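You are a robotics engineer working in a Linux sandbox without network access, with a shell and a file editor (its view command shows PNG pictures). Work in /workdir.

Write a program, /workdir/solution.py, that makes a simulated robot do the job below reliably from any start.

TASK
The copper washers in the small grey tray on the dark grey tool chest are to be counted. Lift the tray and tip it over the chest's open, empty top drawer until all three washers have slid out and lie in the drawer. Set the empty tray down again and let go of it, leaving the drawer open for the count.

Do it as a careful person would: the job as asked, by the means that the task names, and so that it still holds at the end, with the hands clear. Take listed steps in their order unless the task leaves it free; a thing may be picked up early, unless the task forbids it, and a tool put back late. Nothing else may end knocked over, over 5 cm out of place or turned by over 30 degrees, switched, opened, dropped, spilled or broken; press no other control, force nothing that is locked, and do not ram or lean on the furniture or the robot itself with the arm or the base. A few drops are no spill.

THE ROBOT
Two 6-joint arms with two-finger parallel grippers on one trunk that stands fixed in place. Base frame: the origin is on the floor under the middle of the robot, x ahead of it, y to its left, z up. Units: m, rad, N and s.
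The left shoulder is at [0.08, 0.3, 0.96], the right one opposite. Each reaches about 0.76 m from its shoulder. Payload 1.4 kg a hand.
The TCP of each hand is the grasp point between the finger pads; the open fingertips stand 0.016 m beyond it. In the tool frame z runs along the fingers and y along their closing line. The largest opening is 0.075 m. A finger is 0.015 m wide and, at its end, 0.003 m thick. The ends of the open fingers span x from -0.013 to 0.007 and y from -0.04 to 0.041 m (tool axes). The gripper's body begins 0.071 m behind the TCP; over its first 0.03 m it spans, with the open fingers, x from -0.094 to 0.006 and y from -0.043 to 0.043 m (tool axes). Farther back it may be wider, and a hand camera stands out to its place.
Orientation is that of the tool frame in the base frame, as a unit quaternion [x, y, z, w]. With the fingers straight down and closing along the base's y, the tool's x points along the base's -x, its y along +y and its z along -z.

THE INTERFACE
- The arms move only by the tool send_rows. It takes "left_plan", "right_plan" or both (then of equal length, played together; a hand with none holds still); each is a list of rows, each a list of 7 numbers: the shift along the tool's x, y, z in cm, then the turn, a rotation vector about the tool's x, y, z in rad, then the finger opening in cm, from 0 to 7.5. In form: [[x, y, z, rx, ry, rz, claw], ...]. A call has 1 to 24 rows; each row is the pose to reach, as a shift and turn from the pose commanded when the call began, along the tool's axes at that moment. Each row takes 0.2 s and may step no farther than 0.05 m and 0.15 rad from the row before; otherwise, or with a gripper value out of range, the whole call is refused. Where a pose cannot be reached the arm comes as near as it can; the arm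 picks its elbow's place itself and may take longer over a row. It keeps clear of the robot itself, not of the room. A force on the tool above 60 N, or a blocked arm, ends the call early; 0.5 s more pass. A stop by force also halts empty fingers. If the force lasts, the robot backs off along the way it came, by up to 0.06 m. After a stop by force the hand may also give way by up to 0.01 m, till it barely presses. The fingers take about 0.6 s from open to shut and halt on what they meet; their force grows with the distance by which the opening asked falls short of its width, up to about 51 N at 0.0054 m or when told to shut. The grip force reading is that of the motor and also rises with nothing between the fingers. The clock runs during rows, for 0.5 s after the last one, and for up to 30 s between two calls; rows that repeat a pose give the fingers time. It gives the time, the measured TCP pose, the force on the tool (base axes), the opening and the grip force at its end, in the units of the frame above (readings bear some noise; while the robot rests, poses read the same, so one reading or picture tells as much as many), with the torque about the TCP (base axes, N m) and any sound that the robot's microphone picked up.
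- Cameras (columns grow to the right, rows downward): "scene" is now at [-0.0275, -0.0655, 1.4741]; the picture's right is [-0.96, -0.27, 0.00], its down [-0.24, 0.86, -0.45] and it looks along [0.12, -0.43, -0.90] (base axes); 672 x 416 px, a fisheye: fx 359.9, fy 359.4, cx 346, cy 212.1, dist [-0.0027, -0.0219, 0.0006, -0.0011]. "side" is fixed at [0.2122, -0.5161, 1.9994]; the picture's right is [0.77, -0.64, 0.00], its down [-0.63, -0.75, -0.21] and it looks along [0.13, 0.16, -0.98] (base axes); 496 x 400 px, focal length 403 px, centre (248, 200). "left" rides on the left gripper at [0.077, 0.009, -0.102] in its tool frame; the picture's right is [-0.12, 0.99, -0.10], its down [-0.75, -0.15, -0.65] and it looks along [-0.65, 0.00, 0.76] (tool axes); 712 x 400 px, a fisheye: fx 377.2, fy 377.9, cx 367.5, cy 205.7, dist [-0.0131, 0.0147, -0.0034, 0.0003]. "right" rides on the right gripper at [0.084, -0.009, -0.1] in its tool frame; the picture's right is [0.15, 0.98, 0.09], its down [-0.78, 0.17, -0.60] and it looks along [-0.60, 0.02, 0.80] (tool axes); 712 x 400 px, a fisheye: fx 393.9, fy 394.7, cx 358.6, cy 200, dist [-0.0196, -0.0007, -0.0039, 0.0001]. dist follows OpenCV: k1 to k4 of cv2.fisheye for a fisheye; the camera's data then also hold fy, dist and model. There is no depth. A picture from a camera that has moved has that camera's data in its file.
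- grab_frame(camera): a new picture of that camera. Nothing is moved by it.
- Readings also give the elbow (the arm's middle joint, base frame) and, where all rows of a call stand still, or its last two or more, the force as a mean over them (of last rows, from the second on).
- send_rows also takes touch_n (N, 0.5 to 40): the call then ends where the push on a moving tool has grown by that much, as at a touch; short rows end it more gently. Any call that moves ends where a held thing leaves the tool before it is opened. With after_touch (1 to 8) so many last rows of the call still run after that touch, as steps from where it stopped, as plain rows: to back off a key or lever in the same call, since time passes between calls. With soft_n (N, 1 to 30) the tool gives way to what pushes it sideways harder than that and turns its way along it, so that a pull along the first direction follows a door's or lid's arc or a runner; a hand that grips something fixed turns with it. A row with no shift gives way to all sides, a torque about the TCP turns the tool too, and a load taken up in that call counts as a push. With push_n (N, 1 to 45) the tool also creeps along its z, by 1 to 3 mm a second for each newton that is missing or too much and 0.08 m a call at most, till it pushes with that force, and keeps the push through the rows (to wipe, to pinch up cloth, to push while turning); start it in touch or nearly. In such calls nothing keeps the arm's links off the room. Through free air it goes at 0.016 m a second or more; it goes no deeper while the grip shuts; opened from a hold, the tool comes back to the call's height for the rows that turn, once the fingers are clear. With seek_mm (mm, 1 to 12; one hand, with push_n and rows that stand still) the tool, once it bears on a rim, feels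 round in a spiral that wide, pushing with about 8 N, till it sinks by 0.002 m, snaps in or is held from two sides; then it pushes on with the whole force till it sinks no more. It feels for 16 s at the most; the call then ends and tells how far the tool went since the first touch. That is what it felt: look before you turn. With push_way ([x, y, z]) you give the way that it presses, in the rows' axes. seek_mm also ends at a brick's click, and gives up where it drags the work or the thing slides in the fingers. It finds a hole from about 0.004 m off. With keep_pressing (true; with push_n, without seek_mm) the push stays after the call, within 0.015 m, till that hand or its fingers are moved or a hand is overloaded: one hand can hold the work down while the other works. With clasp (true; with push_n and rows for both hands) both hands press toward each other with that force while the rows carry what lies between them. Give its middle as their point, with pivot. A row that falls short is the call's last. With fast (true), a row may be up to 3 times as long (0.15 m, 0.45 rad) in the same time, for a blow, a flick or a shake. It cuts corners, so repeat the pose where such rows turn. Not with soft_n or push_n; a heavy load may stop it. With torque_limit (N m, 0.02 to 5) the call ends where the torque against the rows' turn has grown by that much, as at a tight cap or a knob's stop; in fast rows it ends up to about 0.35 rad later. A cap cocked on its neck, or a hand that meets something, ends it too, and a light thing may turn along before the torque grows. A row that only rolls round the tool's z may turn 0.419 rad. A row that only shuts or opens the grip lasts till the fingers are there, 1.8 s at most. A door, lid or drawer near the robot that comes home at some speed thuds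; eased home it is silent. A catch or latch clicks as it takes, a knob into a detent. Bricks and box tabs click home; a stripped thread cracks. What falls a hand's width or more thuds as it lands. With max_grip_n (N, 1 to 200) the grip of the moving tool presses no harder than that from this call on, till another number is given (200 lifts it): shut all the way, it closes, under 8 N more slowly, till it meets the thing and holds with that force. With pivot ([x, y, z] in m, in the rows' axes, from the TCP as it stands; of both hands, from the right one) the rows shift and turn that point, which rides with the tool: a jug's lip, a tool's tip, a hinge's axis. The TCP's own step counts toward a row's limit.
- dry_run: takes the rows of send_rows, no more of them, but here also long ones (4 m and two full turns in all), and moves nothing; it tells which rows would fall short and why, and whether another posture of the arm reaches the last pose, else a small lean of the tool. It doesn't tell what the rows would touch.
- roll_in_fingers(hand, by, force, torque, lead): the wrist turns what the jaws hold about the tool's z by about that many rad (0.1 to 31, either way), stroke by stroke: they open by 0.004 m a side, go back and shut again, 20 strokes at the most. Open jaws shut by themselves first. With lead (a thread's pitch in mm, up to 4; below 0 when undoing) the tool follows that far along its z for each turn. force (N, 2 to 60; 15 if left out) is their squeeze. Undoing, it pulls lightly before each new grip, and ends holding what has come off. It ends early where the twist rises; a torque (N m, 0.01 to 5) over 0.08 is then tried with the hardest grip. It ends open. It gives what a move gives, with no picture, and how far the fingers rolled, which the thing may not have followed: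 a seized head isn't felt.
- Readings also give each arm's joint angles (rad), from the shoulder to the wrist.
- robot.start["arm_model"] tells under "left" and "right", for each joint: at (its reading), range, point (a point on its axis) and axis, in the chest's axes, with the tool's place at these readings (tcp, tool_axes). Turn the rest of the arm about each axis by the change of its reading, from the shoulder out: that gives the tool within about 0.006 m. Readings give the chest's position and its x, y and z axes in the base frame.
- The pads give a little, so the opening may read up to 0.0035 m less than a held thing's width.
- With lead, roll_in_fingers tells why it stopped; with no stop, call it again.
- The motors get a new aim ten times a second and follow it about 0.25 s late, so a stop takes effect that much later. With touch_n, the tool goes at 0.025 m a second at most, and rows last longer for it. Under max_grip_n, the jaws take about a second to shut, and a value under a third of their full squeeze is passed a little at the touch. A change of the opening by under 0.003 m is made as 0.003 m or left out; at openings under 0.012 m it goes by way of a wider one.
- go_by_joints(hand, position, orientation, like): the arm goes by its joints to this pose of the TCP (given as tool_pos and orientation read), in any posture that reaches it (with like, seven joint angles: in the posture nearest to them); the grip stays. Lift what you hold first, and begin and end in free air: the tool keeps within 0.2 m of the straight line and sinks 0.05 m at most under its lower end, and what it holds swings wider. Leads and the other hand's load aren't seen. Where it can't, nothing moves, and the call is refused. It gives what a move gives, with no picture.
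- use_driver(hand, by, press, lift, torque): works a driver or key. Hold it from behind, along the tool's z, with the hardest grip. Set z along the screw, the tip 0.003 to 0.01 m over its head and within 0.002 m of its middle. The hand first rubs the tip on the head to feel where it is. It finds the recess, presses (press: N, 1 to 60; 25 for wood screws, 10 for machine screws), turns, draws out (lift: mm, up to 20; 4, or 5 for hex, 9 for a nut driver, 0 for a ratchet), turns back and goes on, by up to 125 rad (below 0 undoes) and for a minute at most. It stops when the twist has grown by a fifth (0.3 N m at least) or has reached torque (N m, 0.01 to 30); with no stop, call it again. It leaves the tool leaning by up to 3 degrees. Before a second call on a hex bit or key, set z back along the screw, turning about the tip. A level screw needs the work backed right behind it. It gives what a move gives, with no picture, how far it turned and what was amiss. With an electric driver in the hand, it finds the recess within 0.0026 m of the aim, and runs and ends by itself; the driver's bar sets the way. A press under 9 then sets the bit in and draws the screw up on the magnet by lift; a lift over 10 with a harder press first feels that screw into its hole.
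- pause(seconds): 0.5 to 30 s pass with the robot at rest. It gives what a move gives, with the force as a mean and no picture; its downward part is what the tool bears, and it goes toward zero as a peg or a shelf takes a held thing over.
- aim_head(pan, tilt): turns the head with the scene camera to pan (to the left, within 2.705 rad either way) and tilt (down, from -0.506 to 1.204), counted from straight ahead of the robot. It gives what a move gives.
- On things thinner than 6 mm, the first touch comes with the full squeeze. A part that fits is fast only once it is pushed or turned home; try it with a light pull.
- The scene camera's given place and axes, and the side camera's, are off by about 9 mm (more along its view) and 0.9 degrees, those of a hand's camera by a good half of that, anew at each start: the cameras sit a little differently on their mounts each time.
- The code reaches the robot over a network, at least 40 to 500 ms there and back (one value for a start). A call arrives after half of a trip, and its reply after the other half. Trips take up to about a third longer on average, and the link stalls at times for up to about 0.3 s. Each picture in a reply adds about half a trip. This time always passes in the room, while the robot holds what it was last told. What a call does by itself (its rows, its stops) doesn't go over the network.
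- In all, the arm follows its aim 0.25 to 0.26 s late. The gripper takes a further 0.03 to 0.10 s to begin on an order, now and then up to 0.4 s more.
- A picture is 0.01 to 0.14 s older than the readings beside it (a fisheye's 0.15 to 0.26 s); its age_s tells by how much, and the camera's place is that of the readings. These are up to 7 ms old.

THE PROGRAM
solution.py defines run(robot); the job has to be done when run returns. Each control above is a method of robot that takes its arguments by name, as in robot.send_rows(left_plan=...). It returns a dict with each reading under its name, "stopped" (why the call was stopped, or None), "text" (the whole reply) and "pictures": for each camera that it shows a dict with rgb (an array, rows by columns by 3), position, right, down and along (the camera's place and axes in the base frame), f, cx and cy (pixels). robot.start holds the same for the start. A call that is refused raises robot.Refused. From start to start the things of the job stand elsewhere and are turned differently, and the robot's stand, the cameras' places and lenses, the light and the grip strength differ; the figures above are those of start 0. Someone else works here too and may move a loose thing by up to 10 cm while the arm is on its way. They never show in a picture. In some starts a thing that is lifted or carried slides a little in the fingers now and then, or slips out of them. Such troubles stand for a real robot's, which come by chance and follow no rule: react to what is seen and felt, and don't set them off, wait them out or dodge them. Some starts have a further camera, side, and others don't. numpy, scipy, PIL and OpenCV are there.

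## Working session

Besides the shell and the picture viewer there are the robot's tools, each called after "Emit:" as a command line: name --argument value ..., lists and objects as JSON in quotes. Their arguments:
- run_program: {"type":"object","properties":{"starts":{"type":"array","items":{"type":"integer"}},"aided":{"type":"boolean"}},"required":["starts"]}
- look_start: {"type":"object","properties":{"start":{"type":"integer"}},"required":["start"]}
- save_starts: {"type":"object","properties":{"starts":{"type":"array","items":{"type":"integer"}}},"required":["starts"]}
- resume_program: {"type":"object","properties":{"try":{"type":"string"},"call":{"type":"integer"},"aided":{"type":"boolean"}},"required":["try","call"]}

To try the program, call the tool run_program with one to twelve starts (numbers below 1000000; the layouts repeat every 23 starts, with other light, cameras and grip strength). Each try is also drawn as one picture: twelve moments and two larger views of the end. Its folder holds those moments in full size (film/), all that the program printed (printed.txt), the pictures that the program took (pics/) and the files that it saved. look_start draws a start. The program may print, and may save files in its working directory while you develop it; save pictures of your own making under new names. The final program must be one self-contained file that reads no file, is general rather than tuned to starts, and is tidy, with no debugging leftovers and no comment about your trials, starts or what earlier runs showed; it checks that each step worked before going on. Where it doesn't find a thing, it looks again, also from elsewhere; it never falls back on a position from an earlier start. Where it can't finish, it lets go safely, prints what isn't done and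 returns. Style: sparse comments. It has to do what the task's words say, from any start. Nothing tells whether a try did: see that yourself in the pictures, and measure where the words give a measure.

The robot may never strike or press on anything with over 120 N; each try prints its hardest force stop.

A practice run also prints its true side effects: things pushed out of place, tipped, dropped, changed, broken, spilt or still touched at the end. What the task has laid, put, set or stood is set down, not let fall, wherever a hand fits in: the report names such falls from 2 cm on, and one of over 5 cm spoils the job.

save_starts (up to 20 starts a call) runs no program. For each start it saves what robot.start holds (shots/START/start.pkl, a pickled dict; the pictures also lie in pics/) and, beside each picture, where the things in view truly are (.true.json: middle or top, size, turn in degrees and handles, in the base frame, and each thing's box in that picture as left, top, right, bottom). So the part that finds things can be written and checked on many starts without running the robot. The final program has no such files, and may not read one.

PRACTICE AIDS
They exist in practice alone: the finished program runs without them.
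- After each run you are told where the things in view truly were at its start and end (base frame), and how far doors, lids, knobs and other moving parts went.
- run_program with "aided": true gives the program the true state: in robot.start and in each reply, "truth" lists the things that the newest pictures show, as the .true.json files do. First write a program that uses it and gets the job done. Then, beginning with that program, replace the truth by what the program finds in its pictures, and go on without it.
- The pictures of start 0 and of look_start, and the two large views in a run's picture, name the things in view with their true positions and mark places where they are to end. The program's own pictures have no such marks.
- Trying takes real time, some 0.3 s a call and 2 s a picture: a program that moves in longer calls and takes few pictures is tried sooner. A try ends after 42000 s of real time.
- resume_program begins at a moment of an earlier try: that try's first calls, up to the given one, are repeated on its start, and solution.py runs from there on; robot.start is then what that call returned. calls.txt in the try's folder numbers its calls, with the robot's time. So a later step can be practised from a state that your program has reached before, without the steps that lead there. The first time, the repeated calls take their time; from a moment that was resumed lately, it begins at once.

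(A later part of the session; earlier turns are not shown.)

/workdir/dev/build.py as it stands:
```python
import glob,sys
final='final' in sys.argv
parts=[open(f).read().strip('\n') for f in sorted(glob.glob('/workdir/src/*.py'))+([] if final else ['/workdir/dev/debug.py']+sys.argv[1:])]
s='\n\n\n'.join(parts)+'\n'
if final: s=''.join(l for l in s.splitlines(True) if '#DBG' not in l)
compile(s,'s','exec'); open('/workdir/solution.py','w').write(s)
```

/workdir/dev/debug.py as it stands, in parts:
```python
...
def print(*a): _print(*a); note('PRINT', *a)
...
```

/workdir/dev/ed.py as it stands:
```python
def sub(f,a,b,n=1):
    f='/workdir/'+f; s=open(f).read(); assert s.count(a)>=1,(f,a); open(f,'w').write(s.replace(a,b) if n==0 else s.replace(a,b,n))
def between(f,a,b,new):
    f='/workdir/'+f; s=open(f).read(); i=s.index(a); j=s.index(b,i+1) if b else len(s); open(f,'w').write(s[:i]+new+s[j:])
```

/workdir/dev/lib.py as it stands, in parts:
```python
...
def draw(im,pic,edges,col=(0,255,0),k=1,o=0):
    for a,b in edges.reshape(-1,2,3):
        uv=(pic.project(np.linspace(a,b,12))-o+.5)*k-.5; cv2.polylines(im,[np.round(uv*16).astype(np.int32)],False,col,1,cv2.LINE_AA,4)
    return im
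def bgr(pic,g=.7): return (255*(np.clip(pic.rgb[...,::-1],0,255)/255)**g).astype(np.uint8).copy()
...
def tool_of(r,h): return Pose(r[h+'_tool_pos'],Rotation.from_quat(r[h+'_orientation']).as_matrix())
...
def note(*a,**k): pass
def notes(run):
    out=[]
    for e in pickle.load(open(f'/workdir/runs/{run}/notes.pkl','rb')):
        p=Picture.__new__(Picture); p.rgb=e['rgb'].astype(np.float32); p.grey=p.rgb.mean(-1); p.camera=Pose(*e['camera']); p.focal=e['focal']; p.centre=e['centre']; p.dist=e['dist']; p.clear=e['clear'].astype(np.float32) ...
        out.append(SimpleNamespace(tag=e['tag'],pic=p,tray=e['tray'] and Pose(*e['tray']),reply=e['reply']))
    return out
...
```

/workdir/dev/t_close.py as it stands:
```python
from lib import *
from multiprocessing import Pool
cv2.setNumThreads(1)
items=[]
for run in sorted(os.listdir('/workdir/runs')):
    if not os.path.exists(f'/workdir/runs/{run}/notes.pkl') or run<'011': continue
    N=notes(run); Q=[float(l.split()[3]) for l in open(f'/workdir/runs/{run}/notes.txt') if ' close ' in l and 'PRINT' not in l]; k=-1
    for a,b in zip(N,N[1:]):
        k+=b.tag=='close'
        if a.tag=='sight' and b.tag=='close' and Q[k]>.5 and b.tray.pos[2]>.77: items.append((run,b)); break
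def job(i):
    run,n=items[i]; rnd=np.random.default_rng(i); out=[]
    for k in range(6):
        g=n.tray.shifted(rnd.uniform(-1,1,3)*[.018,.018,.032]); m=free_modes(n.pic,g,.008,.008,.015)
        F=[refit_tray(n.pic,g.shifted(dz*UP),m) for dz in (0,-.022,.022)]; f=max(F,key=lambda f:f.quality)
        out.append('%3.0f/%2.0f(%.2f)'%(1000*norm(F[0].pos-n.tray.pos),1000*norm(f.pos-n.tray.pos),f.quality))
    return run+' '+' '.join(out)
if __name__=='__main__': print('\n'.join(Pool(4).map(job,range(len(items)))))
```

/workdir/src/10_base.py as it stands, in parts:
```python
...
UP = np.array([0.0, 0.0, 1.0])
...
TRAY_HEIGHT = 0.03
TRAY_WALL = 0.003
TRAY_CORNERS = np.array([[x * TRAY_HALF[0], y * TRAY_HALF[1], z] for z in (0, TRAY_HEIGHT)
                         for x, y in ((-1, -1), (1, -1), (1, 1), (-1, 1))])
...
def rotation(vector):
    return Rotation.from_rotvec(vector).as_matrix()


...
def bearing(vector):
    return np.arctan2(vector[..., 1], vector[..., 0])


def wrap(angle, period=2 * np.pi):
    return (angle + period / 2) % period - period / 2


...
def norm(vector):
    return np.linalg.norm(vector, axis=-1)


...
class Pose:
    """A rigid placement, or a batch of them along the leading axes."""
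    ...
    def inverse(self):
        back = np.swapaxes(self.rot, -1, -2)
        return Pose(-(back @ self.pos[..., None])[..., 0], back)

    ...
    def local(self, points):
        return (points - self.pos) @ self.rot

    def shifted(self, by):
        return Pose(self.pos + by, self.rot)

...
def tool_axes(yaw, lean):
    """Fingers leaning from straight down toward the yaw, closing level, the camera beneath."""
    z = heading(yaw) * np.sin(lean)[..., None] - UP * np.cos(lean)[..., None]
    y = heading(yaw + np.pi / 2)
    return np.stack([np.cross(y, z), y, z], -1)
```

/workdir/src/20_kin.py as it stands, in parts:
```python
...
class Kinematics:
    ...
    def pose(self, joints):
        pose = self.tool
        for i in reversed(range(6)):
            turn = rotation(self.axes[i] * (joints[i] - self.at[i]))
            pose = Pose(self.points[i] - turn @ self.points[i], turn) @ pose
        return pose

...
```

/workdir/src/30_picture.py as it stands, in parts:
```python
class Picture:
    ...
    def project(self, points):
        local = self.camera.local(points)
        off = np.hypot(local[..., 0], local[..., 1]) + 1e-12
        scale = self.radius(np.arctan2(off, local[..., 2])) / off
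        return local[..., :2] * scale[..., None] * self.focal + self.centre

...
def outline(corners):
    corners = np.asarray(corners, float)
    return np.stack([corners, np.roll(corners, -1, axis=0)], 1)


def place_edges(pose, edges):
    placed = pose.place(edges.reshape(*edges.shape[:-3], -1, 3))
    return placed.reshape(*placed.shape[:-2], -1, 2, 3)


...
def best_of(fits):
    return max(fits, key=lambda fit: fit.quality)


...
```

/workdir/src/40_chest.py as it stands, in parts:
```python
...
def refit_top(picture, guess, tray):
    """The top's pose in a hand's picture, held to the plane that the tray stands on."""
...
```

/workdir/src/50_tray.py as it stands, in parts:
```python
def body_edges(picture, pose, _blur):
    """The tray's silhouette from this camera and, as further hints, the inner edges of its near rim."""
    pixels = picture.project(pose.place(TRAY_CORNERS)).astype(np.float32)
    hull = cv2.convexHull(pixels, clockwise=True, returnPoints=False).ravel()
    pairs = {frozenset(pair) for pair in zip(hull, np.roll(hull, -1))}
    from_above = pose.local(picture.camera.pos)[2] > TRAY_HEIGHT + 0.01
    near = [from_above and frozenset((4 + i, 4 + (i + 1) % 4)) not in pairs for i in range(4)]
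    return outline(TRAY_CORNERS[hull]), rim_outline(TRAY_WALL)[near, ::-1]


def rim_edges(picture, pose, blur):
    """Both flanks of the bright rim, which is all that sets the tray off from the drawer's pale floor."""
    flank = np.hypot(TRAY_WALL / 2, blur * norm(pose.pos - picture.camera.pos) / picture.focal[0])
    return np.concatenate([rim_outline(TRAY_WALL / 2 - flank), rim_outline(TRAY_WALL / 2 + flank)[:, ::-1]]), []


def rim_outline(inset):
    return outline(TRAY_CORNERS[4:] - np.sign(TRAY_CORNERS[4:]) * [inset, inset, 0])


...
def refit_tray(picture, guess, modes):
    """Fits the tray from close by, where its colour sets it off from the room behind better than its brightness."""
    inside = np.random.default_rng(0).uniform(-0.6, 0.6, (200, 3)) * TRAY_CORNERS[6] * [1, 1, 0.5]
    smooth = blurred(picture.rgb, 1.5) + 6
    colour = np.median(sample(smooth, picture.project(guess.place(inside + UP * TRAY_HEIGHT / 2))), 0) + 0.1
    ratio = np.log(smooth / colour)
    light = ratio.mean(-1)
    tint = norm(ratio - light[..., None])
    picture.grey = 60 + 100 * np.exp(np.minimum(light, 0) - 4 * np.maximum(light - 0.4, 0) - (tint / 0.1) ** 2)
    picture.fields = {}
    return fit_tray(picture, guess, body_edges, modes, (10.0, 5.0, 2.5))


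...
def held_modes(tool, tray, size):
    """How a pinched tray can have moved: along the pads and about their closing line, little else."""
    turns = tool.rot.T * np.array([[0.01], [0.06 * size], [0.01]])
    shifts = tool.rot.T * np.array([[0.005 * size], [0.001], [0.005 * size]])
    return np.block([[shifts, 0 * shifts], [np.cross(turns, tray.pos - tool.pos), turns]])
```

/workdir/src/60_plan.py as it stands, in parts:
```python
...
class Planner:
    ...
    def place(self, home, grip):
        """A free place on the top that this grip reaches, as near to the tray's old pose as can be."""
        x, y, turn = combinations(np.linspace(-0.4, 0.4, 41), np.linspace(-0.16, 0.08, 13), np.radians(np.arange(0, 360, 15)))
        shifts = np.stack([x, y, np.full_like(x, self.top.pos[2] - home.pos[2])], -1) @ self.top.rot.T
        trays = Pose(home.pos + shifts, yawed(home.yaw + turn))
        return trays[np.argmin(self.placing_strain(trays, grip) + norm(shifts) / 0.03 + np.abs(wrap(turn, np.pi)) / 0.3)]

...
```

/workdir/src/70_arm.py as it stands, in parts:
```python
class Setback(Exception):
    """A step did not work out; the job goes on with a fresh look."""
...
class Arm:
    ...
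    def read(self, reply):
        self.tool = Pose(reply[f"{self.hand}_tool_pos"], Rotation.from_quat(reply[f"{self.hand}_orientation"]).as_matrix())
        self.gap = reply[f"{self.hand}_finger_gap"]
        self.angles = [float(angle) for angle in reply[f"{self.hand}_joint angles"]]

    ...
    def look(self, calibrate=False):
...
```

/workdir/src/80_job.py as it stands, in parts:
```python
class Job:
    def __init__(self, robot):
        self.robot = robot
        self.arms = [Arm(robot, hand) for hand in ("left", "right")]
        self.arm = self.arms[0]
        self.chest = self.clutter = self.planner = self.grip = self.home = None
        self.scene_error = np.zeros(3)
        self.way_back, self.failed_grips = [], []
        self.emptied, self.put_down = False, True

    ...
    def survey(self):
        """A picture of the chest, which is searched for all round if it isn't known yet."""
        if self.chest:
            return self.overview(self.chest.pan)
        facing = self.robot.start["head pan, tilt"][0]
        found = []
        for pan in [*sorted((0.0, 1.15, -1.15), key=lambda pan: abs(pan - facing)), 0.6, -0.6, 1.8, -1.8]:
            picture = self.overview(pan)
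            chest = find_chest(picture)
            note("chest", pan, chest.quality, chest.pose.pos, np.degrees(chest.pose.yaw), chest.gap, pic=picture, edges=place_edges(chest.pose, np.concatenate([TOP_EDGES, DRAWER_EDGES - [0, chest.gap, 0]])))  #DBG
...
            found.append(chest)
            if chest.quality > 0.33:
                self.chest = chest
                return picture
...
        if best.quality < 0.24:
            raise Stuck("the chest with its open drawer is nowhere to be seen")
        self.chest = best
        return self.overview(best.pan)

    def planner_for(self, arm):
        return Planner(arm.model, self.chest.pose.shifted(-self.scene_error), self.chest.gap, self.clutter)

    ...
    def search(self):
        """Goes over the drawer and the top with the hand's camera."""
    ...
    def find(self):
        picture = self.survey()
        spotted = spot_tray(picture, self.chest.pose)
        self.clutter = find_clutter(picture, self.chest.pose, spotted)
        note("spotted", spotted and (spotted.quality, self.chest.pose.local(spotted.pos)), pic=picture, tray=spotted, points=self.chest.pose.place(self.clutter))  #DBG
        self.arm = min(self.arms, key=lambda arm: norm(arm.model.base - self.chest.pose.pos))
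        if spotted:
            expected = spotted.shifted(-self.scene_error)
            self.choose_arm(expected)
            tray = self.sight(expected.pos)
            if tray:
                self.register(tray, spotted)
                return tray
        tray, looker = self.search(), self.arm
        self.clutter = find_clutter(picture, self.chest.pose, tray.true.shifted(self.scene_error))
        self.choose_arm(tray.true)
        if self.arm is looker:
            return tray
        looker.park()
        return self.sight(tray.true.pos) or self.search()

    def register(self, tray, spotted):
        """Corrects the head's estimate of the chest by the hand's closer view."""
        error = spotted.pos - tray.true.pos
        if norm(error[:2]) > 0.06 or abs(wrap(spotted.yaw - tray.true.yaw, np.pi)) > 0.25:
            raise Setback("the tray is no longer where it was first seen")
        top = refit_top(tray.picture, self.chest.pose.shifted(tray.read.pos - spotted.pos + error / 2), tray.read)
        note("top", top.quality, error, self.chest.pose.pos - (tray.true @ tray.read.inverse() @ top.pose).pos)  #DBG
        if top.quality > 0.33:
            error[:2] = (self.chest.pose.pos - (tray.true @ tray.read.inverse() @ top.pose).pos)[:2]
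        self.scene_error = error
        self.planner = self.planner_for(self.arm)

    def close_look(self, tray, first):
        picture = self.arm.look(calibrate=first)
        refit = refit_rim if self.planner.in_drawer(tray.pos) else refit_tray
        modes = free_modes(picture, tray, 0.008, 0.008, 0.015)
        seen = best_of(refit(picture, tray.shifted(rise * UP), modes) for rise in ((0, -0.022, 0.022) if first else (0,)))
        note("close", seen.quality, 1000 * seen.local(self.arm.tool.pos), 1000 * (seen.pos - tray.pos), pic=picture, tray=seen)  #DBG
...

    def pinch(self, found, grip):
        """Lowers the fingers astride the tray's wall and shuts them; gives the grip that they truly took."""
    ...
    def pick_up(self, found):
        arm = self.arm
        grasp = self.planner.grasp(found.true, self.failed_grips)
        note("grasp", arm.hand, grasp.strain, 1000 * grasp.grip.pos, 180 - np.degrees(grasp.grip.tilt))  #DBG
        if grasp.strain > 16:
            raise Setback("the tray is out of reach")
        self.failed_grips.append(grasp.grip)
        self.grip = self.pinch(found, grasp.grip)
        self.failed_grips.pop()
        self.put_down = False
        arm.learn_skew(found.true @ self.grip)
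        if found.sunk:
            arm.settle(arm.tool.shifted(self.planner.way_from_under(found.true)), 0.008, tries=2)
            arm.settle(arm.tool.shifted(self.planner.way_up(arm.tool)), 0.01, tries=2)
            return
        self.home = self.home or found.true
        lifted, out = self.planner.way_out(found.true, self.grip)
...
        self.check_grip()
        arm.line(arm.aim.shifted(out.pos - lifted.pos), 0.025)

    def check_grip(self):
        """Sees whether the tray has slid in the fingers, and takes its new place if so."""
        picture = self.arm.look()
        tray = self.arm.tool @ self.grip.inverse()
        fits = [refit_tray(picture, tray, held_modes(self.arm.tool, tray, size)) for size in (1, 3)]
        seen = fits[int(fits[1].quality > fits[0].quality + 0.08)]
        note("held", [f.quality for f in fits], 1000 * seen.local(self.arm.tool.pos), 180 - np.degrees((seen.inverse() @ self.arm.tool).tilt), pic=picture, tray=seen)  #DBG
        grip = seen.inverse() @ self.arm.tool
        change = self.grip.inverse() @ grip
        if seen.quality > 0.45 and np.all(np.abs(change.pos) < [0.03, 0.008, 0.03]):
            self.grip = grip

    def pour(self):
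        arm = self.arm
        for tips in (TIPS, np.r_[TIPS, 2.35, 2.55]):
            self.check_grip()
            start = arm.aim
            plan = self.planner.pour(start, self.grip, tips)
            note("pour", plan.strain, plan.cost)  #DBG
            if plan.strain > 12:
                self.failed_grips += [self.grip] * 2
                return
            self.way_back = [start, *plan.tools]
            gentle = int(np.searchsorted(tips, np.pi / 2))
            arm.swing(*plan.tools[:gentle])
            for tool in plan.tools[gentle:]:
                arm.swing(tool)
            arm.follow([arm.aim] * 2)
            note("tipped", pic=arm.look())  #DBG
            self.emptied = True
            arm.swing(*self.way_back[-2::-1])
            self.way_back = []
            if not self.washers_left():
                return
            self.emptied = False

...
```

```bash
cd /workdir/dev && python - <<'EOF'
from ed import *
f='src/80_job.py'
sub(f,"            if chest.quality > 0.33:\n","            if chest.quality > 0.33 and abs(bearing(chest.pose.pos) - pan) < 0.6:\n")
between(f,'    def register','    def close_look','''    def register(self, tray, error):
        """Corrects the head's estimate of the chest by the hand's closer view of the tray on its top."""
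        levelling = tray.true @ tray.read.inverse()
        guess = self.chest.pose.shifted(tray.read.pos - tray.true.pos - error / 2)
        top = refit_top(tray.picture, guess, tray.read)
        note("top", top.quality, error, self.chest.pose.pos - (levelling @ top.pose).pos)  #DBG
        if top.quality > 0.33:
            error = self.chest.pose.pos - (levelling @ top.pose).pos
        self.scene_error = np.r_[error[:2], self.chest.pose.pos[2] - tray.true.pos[2]]
        self.planner = self.planner_for(self.arm)

''')
sub(f,'''                self.register(tray, spotted)
                return tray
        tray, looker = self.search(), self.arm
''','''                error = spotted.pos - tray.true.pos
                if norm(error[:2]) > 0.06 or abs(wrap(spotted.yaw - tray.true.yaw, np.pi)) > 0.25:
                    raise Setback("the tray is no longer where it was first seen")
                self.register(tray, error)
                return tray
        tray, looker = self.search(), self.arm
        if not tray.sunk:
            self.register(tray, self.scene_error)
''')
f='src/50_tray.py'
between(f,'def body_edges','def rim_edges','''def body_edges(picture, pose, _blur):
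    """The tray's silhouette without its dark underside and, as hints, the inner edges of its near rim."""
    eye = pose.local(picture.camera.pos)
    lit = np.flatnonzero(np.any((eye - TRAY_CORNERS) * np.sign(TRAY_CORNERS) > 0, 1))
    lit = lit if len(lit) else np.arange(8)
    pixels = picture.project(pose.place(TRAY_CORNERS[lit])).astype(np.float32)
    hull = lit[cv2.convexHull(pixels, clockwise=True, returnPoints=False).ravel()]
    pairs = {frozenset(pair) for pair in zip(hull, np.roll(hull, -1))}
    near = [eye[2] > TRAY_HEIGHT + 0.01 and frozenset((4 + i, 4 + (i + 1) % 4)) not in pairs for i in range(4)]
    return outline(TRAY_CORNERS[hull]), rim_outline(TRAY_WALL)[near, ::-1]


''')
EOF
python - <<'EOF'
from lib import *
ims=[]
for run in ['016_start103','016_start104','015_start13']:
    for n in notes(run):
        if n.tag not in('held',): continue
        h=min(('left','right'),key=lambda h:norm(tool_of(n.reply,h).pos-n.pic.camera.pos)); tool=tool_of(n.reply,h)
        grip=Pose([-.0255,-.0485,.0203],tool_axes(0.,np.radians(65))) if '103' in run else Pose([-.0326,-.0485,.0213],tool_axes(0.,np.radians(60)))
        if '015' in run:
            if h=='right': continue
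            grip=Pose([.02,.0635,.0238],tool_axes(0.,np.radians(45)))
        tray=tool@grip.inverse()
        F=[refit_tray(n.pic,t,held_modes(tool,t,1.5)) for t in [tool@Pose(np.zeros(3),rotation([0,a,0]))@grip.inverse() for a in (0,.2,-.2,.4,-.4)]]
        f=best_of(F); print(run,[round(float(x.quality),2) for x in F],1000*f.local(tool.pos),180-np.degrees((f.inverse()@tool).tilt))
        ims.append(cv2.resize(draw(bgr(n.pic),n.pic,place_edges(f,body_edges(n.pic,f,0)[0])),(356,200)))
while len(ims)%4: ims.append(0*ims[0])
cv2.imwrite('m.png',np.vstack([np.hstack(ims[i:i+4]) for i in range(0,len(ims),4)]))
EOF
```

```text
016_start103 [0.56, 0.47, 0.25, 0.19, 0.08] [-79.607 -49.632  32.333] 48.762071222439886
016_start103 [0.62, 0.54, 0.59, 0.26, 0.16] [-75.666 -48.878  30.425] 51.41644154800596
016_start103 [0.64, 0.46, 0.64, 0.61, 0.18] [-73.621 -48.319  32.537] 43.930887431385
016_start103 [0.59, 0.51, 0.61, 0.5, 0.43] [-66.545 -49.71   32.922] 31.447283821060125
016_start104 [0.82, 0.81, 0.82, 0.8, 0.82] [-31.719 -47.937  18.27 ] 48.26139412299648
016_start104 [0.82, 0.82, 0.79, 0.82, 0.79] [-32.848 -48.122  27.036] 67.19305291399623
016_start104 [0.82, 0.82, 0.81, 0.81, 0.82] [-32.619 -47.657  20.463] 49.08665846382334
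016_start104 [0.83, 0.83, 0.83, 0.82, 0.84] [-32.349 -47.906  20.341] 49.199211275578364
015_start13 [0.3, 0.26, 0.3, 0.26, 0.31] [12.241 59.937 40.852] 26.835009469761218
015_start13 [0.17, 0.21, 0.13, 0.2, 0.14] [ 6.479 62.722 42.203] 56.766830288607565
```

View /workdir/dev/m.png

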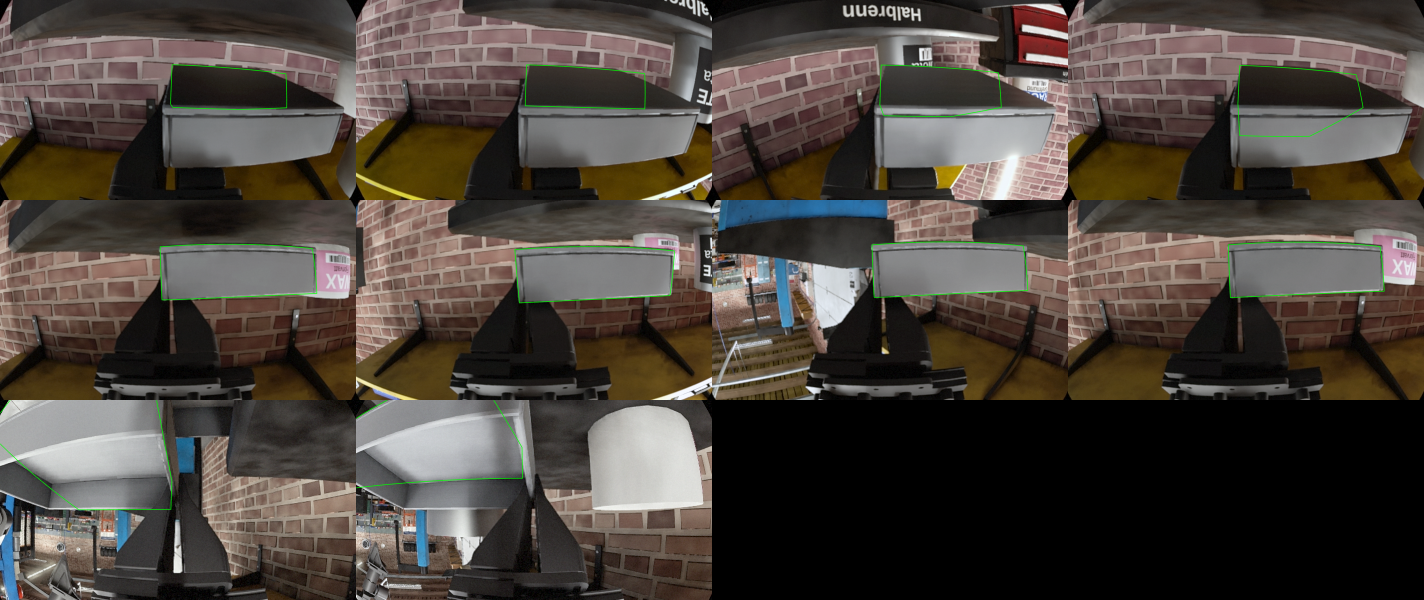

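```bash
cd /workdir/dev && python - <<'EOF'
from ed import *
f='src/50_tray.py'
sub(f,'''    inside = np.random.default_rng(0).uniform(-0.6, 0.6, (200, 3)) * TRAY_CORNERS[6] * [1, 1, 0.5]
''','''    corners = guess.place(body_edges(picture, guess, 0)[0][:, 0])
    inside = np.random.default_rng(0).dirichlet(np.ones(len(corners)), 200) @ corners
''')
sub(f,"picture.project(guess.place(inside + UP * TRAY_HEIGHT / 2))","picture.project(inside)")
f='src/80_job.py'
sub(f,"self.planner = self.grip = self.home = None","self.planner = self.home = None\n        self.first_grip = self.grip = None")
sub(f,"        self.grip = self.pinch(","        self.first_grip = self.grip = self.pinch(")
sub(f,'''        tray = self.arm.tool @ self.grip.inverse()
        fits =''','''        tray = self.arm.tool @ self.first_grip.inverse()
        fits =''')
sub(f,"change = self.grip.inverse() @ grip","change = self.first_grip.inverse() @ grip")
sub(f,'''            note("tipped", pic=arm.look())  #DBG
''','')
EOF
python - <<'EOF'
from lib import *
for run in ['016_start103','016_start104']:
    for n in notes(run):
        if n.tag not in('held',): continue
        h=min(('left','right'),key=lambda h:norm(tool_of(n.reply,h).pos-n.pic.camera.pos)); tool=tool_of(n.reply,h)
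        grip=Pose([-.0255,-.0485,.0203],tool_axes(0.,np.radians(65))) if '103' in run else Pose([-.0326,-.0485,.0213],tool_axes(0.,np.radians(60)))
        t=tool@grip.inverse()
        print(run,[(round(float(f.quality),2),(1000*f.local(tool.pos)).round(),round(180-np.degrees((f.inverse()@tool).tilt))) for f in [refit_tray(n.pic,t,held_modes(tool,t,s)) for s in (1,3)]],tool.local(n.pic.camera.pos))
EOF
OMP_NUM_THREADS=1 python t_close.py | awk '{print}' | grep -E "/ ?([4-9]|[1-9][0-9]+)\(" ; cd ..; python dev/build.py
```

```text
016_start103 [(0.78, array([-18., -49.,  20.]), 73), (0.78, array([-18., -49.,  20.]), 73)] [ 0.077  0.004 -0.092]
016_start103 [(0.74, array([-17., -49.,  21.]), 73), (0.75, array([-17., -49.,  22.]), 74)] [ 0.077  0.005 -0.092]
016_start103 [(0.79, array([-18., -50.,  20.]), 72), (0.79, array([-17., -50.,  21.]), 73)] [ 0.077  0.005 -0.092]
016_start103 [(0.78, array([-18., -49.,  19.]), 72), (0.78, array([-18., -49.,  20.]), 73)] [ 0.077  0.004 -0.092]
016_start104 [(0.81, array([-33., -48.,  24.]), 59), (0.81, array([-32., -48.,  23.]), 57)] [ 0.078  0.011 -0.106]
016_start104 [(0.82, array([-32., -48.,  25.]), 63), (0.83, array([-33., -48.,  26.]), 66)] [ 0.078  0.012 -0.105]
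016_start104 [(0.82, array([-33., -48.,  26.]), 59), (0.82, array([-33., -48.,  26.]), 60)] [ 0.078  0.011 -0.105]
016_start104 [(0.83, array([-33., -48.,  25.]), 57), (0.83, array([-33., -48.,  23.]), 53)] [ 0.078  0.011 -0.105]
016_start108   1/ 3(0.61)   2/ 2(0.55)   2/ 0(0.61)   0/ 0(0.61)   4/ 4(0.61)   2/ 2(0.59)
```

```bash
cd /workdir && ls && wc -l src/*.py solution.py && cat src/80_job.py
```

```text
dev
pics
runs
shots
solution.py
src
start0
   118 src/10_base.py
    74 src/20_kin.py
   166 src/30_picture.py
    74 src/40_chest.py
    32 src/45_mask.py
   109 src/50_tray.py
    59 src/55_things.py
   191 src/60_plan.py
   111 src/70_arm.py
   318 src/80_job.py
  1311 solution.py
  2563 total
class Job:
    def __init__(self, robot):
        self.robot = robot
        self.arms = [Arm(robot, hand) for hand in ("left", "right")]
        self.chest = self.clutter = self.planner = self.home = None
        self.first_grip = self.grip = None
        self.scene_error = np.zeros(3)
        self.way_back, self.failed_grips = [], []
        self.emptied, self.put_down = False, True

    def glance(self):
        picture = Picture(self.robot.grab_frame(camera="scene")["pictures"]["scene"])
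        hide_robot(picture, [arm.model.solve(arm.tool) for arm in self.arms])
        return picture

    def overview(self, pan):
        """The head's view past the parked arms; to either side it takes two postures of the arm there."""
        for arm in self.arms:
            arm.park()
        self.robot.aim_head(pan=pan, tilt=0.9)
        self.robot.pause(seconds=0.5)
        picture = self.glance()
        if abs(pan) > 0.5:
            arm = self.arms[pan < 0]
            arm.park(across=True)
            picture, first = self.glance(), picture
            picture.fill_from(first)
            arm.park()
        return picture

    def survey(self):
        """A picture of the chest, which is searched for all round if it isn't known yet."""
        if self.chest:
            return self.overview(self.chest.pan)
        facing = self.robot.start["head pan, tilt"][0]
        found = []
        for pan in [*sorted((0.0, 1.15, -1.15), key=lambda pan: abs(pan - facing)), 0.6, -0.6, 1.8, -1.8]:
            picture = self.overview(pan)
            chest = find_chest(picture)
            note("chest", pan, chest.quality, chest.pose.pos, np.degrees(chest.pose.yaw), chest.gap, pic=picture, edges=place_edges(chest.pose, np.concatenate([TOP_EDGES, DRAWER_EDGES - [0, chest.gap, 0]])))  #DBG
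            chest.pan, chest.quality = pan, chest.quality + 0.1 * bool(spot_tray(picture, chest.pose))
            found.append(chest)
            if chest.quality > 0.33 and abs(bearing(chest.pose.pos) - pan) < 0.6:
                self.chest = chest
                return picture
        best = best_of(found)
        if best.quality < 0.24:
            raise Stuck("the chest with its open drawer is nowhere to be seen")
        self.chest = best
        return self.overview(best.pan)

    def planner_for(self, arm):
        return Planner(arm.model, self.chest.pose.shifted(-self.scene_error), self.chest.gap, self.clutter)

    def choose_arm(self, tray):
        planners = [self.planner_for(arm) for arm in self.arms]
        grasps = [planner.grasp(tray, self.failed_grips) for planner in planners]
        costs = np.array([grasp.cost for grasp in grasps])
        if np.ptp(costs) < 5 and not self.emptied and not planners[0].in_drawer(tray.pos):
            costs += [planner.pour(tray @ grasp.grip, grasp.grip, TIPS).cost for planner, grasp in zip(planners, grasps)]
        self.arm, self.planner = self.arms[costs.argmin()], planners[costs.argmin()]

    def look_at(self, point, side=0):
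        view = self.planner.viewpoint(point, self.arm.mount, side)
        self.arm.opening = WIDE_OPEN
        self.arm.swing(view)
        self.arm.settle(view, 0.008, tries=1)
        return self.arm.look(calibrate=True)

    def sight(self, point):
        """Looks for the tray round a point with the hand's camera, and again from either side while in doubt."""
        sunk = self.planner.in_drawer(point)
        model, sure = (rim_edges, 0.62) if sunk else (body_edges, 0.8)
        for side, leeway in ((0, 0), (1, 0.05), (-1, 0.1)):
            picture = self.look_at(point, side)
            tray = find_tray(picture, point, 0.15, model, from_hand=True)[0]
            note("sight", tray.quality, tray.pos, np.degrees([tray.yaw, tray.tilt]), washers_in_tray(picture, tray), pic=picture, tray=tray)  #DBG
            if tray.quality < sure - 0.25:
                break
            if tray.quality > sure - leeway:
                self.emptied = self.emptied and not washers_in_tray(picture, tray)
                true = self.arm.levelling(tray) @ tray
                note("true", true.pos)  #DBG
                if sunk:
                    true.pos[2] = self.planner.top.pos[2] + DRAWER_FLOOR
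                return SimpleNamespace(picture=picture, read=tray, true=true, sunk=sunk)
            point = np.r_[tray.pos[:2], point[2]]
        return None

    def search(self):
        """Goes over the drawer and the top with the hand's camera."""
        self.planner = self.planner_for(self.arm)
        rows = [(-self.chest.gap / 2, DRAWER_FLOOR), (0.1, 0)]
        for (y, z), x in product(rows[::-1] if self.put_down else rows, (0.07, -0.1, 0.18)):
            tray = self.sight(self.planner.top.place([(x, y, z)])[0])
            if tray:
                return tray
        raise Setback("the tray is not to be seen standing on the chest or in the drawer")

    def find(self):
        picture = self.survey()
        spotted = spot_tray(picture, self.chest.pose)
        self.clutter = find_clutter(picture, self.chest.pose, spotted)
        note("spotted", spotted and (spotted.quality, self.chest.pose.local(spotted.pos)), pic=picture, tray=spotted, points=self.chest.pose.place(self.clutter))  #DBG
        self.arm = min(self.arms, key=lambda arm: norm(arm.model.base - self.chest.pose.pos))
        if spotted:
            expected = spotted.shifted(-self.scene_error)
            self.choose_arm(expected)
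            tray = self.sight(expected.pos)
            if tray:
                error = spotted.pos - tray.true.pos
                if norm(error[:2]) > 0.06 or abs(wrap(spotted.yaw - tray.true.yaw, np.pi)) > 0.25:
                    raise Setback("the tray is no longer where it was first seen")
                self.register(tray, error)
                return tray
        tray, looker = self.search(), self.arm
        if not tray.sunk:
            self.register(tray, self.scene_error)
        self.clutter = find_clutter(picture, self.chest.pose, tray.true.shifted(self.scene_error))
        self.choose_arm(tray.true)
        if self.arm is looker:
            return tray
        looker.park()
        return self.sight(tray.true.pos) or self.search()

    def register(self, tray, error):
        """Corrects the head's estimate of the chest by the hand's closer view of the tray on its top."""
        levelling = tray.true @ tray.read.inverse()
        guess = self.chest.pose.shifted(tray.read.pos - tray.true.pos - error / 2)
        top = refit_top(tray.picture, guess, tray.read)
        note("top", top.quality, error, self.chest.pose.pos - (levelling @ top.pose).pos)  #DBG
        if top.quality > 0.33:
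            error = self.chest.pose.pos - (levelling @ top.pose).pos
        self.scene_error = np.r_[error[:2], self.chest.pose.pos[2] - tray.true.pos[2]]
        self.planner = self.planner_for(self.arm)

    def close_look(self, tray, first):
        picture = self.arm.look(calibrate=first)
        refit = refit_rim if self.planner.in_drawer(tray.pos) else refit_tray
        modes = free_modes(picture, tray, 0.008, 0.008, 0.015)
        seen = best_of(refit(picture, tray.shifted(rise * UP), modes) for rise in ((0, -0.022, 0.022) if first else (0,)))
        note("close", seen.quality, 1000 * seen.local(self.arm.tool.pos), 1000 * (seen.pos - tray.pos), pic=picture, tray=seen)  #DBG
        return seen if seen.quality > 0.38 and norm(seen.pos - tray.pos) < (0.05 if first else 0.02) else None

    def pinch(self, found, grip):
        """Lowers the fingers astride the tray's wall and shuts them; gives the grip that they truly took."""
        arm, tray = self.arm, found.read
        arm.opening = AJAR
        arm.swing((tray @ grip).shifted(self.planner.way_up(found.true @ grip)))
        arm.settle(tray @ hovering(grip, found.sunk), 0.006)
        tray = self.close_look(tray, first=True)
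        if not tray:
            raise Setback("the tray is no longer under the hand")
        arm.settle(tray @ grip.shifted(0.033 * UP), 0.004)
        arm.settle(tray @ grip, 0.002)
        tray = self.close_look(tray, first=False) or tray
        arm.settle(tray @ grip, 0.004, tries=3)
        miss = tray.local(arm.tool.pos) - grip.pos
        arm.grip(0)
        note("shut", arm.gap, 1000 * miss)  #DBG
        if not arm.holding or arm.gap > 0.005:
            arm.grip(AJAR)
            raise Setback("the fingers did not close on the tray's wall")
        return grip.shifted(miss - grip.rot[:, 1] * (miss @ grip.rot[:, 1]))

    def pick_up(self, found):
        arm = self.arm
        grasp = self.planner.grasp(found.true, self.failed_grips)
        note("grasp", arm.hand, grasp.strain, 1000 * grasp.grip.pos, 180 - np.degrees(grasp.grip.tilt))  #DBG
        if grasp.strain > 16:
            raise Setback("the tray is out of reach")
        self.failed_grips.append(grasp.grip)
        self.first_grip = self.grip = self.pinch(found, grasp.grip)
        self.failed_grips.pop()
        self.put_down = False
        arm.learn_skew(found.true @ self.grip)
        if found.sunk:
            arm.settle(arm.tool.shifted(self.planner.way_from_under(found.true)), 0.008, tries=2)
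            arm.settle(arm.tool.shifted(self.planner.way_up(arm.tool)), 0.01, tries=2)
            return
        self.home = self.home or found.true
        lifted, out = self.planner.way_out(found.true, self.grip)
        arm.settle(arm.as_read(lifted), 0.008, tries=3)
        self.check_grip()
        arm.line(arm.aim.shifted(out.pos - lifted.pos), 0.025)

    def check_grip(self):
        """Sees whether the tray has slid in the fingers, and takes its new place if so."""
        picture = self.arm.look()
        tray = self.arm.tool @ self.first_grip.inverse()
        fits = [refit_tray(picture, tray, held_modes(self.arm.tool, tray, size)) for size in (1, 3)]
        seen = fits[int(fits[1].quality > fits[0].quality + 0.08)]
        note("held", [f.quality for f in fits], 1000 * seen.local(self.arm.tool.pos), 180 - np.degrees((seen.inverse() @ self.arm.tool).tilt), pic=picture, tray=seen)  #DBG
        grip = seen.inverse() @ self.arm.tool
        change = self.first_grip.inverse() @ grip
        if seen.quality > 0.45 and np.all(np.abs(change.pos) < [0.03, 0.008, 0.03]):
            self.grip = grip

    def pour(self):
        arm = self.arm
        for tips in (TIPS, np.r_[TIPS, 2.35, 2.55]):
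            self.check_grip()
            start = arm.aim
            plan = self.planner.pour(start, self.grip, tips)
            note("pour", plan.strain, plan.cost)  #DBG
            if plan.strain > 12:
                self.failed_grips += [self.grip] * 2
                return
            self.way_back = [start, *plan.tools]
            gentle = int(np.searchsorted(tips, np.pi / 2))
            arm.swing(*plan.tools[:gentle])
            for tool in plan.tools[gentle:]:
                arm.swing(tool)
            arm.follow([arm.aim] * 2)
            self.emptied = True
            arm.swing(*self.way_back[-2::-1])
            self.way_back = []
            if not self.washers_left():
                return
            self.emptied = False

    def washers_left(self):
        """Shows the held tray to the head's camera."""
        self.arm.swing(self.planner.showing(self.arm.aim, self.grip, self.chest.eye))
        picture = self.glance()
        expected = (self.arm.tool @ self.grip.inverse()).shifted(self.scene_error)
        tray = fit_tray(picture, expected, body_edges, level_modes(0.012, 0.06), (3.0, 1.5, 0.8))
        note("show", tray.quality, tray.pos - expected.pos, washers_in_tray(picture, tray), pic=picture, tray=tray)  #DBG
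        return tray.quality > 0.3 and washers_in_tray(picture, tray)

    def set_down(self):
        arm = self.arm
        self.check_grip()
        place = self.planner.place(self.home or self.planner.top, self.grip)
        lifted, out = self.planner.way_out(place, self.grip)
        arm.swing(arm.as_read(out).shifted(0.01 * UP))
        arm.settle(arm.as_read(out), 0.012, tries=2)
        arm.line(arm.aim.shifted((lifted.pos - out.pos) * [1, 1, 0]), 0.025)
        self.check_grip()
        goal = arm.as_read(place @ self.grip)
        arm.settle(Pose(np.r_[goal.pos[:2], max(arm.tool.pos[2] - 0.01, goal.pos[2] + 0.02)], goal.rot), 0.005, tries=2)
        arm.settle(goal.shifted(0.003 * UP), 0.004, tries=3)
        for _ in range(6):
            height = arm.tool.pos[2]
            arm.line(arm.aim.shifted(-0.012 * UP), 0.006)
            note("down", 1000 * (arm.tool.pos - goal.pos), 1000 * (arm.aim.pos - arm.tool.pos)[2])  #DBG
            if height - arm.tool.pos[2] < 0.003 and arm.tool.pos[2] - arm.aim.pos[2] > 0.012:
                break
        else:
            raise Setback("the tray did not come to rest on the top")
        arm.line(arm.aim.shifted(0.01 * UP))
        arm.grip(AJAR)
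        self.put_down = True
        self.back_off()
        if not self.sight(place.pos):
            self.put_down = False
            raise Setback("the tray was not seen standing on the top")

    def back_off(self):
        """Brings the hand up into free air, by the way it came if it is down in the drawer."""
        arm, way = self.arm, self.way_back
        if way:
            nearest = np.argmin([sum(arm.tool.distance(tool)) for tool in way])
            arm.swing(*way[max(nearest - 1, 0)::-1])
            self.way_back = []
        if self.planner and arm.tool.pos[2] < self.planner.top.pos[2] + 0.09:
            arm.settle(arm.tool.shifted(self.planner.way_up(arm.tool)), 0.02, tries=2)

    def count(self):
        """How many washers are to be seen in the drawer, from the head or else from the hand."""
        seen = washers_in_drawer(self.overview(self.chest.pan), self.chest.pose, self.chest.gap)
        for x in (-0.08, 0.08):
            if seen < WASHERS:
                picture = self.look_at(self.planner.top.place([(x, -self.chest.gap / 2, DRAWER_FLOOR)])[0])
                seen = max(seen, washers_in_drawer(picture, self.planner.top, self.chest.gap))
        self.arm.park()
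        return seen

    def do(self):
        for arm in self.arms:
            arm.line(Pose(np.r_[arm.tool.pos[:2], max(arm.tool.pos[2], 1.02)], tool_axes(0.0, 0.25)))
        for _ in range(ATTEMPTS):
            try:
                self.back_off()
                if not self.arm.holding:
                    tray = self.find()
                    if self.emptied and self.put_down and not tray.sunk:
                        return
                    self.pick_up(tray)
                if not self.emptied:
                    self.pour()
                self.set_down()
                if self.emptied:
                    return
            except Setback as setback:
                print(f"Trying again: {setback}.")
        raise Stuck("too many attempts failed")

    def give_up(self):
        steps = [self.back_off, *[self.set_down] * self.arm.holding, lambda: self.arm.grip(AJAR), self.back_off, self.arm.park]
        for step in steps:
            try:
                step()
            except (Setback, self.robot.Refused) as trouble:
                print(f"While letting go: {trouble}.")


def run(robot):
    job = Job(robot)
    try:
        job.do()
        print(f"The tray stands empty on the chest; {job.count()} of {WASHERS} washers are in sight in the drawer.")
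    except (Stuck, Setback, robot.Refused) as trouble:
        job.give_up()
        undone = [text for text, done in (("tipping the washers out", job.emptied), ("setting the tray down", job.put_down))
                  if not done]
        print(f"Stopped because {trouble}. Not done: {', '.join(undone) or 'the last check'}.")
```

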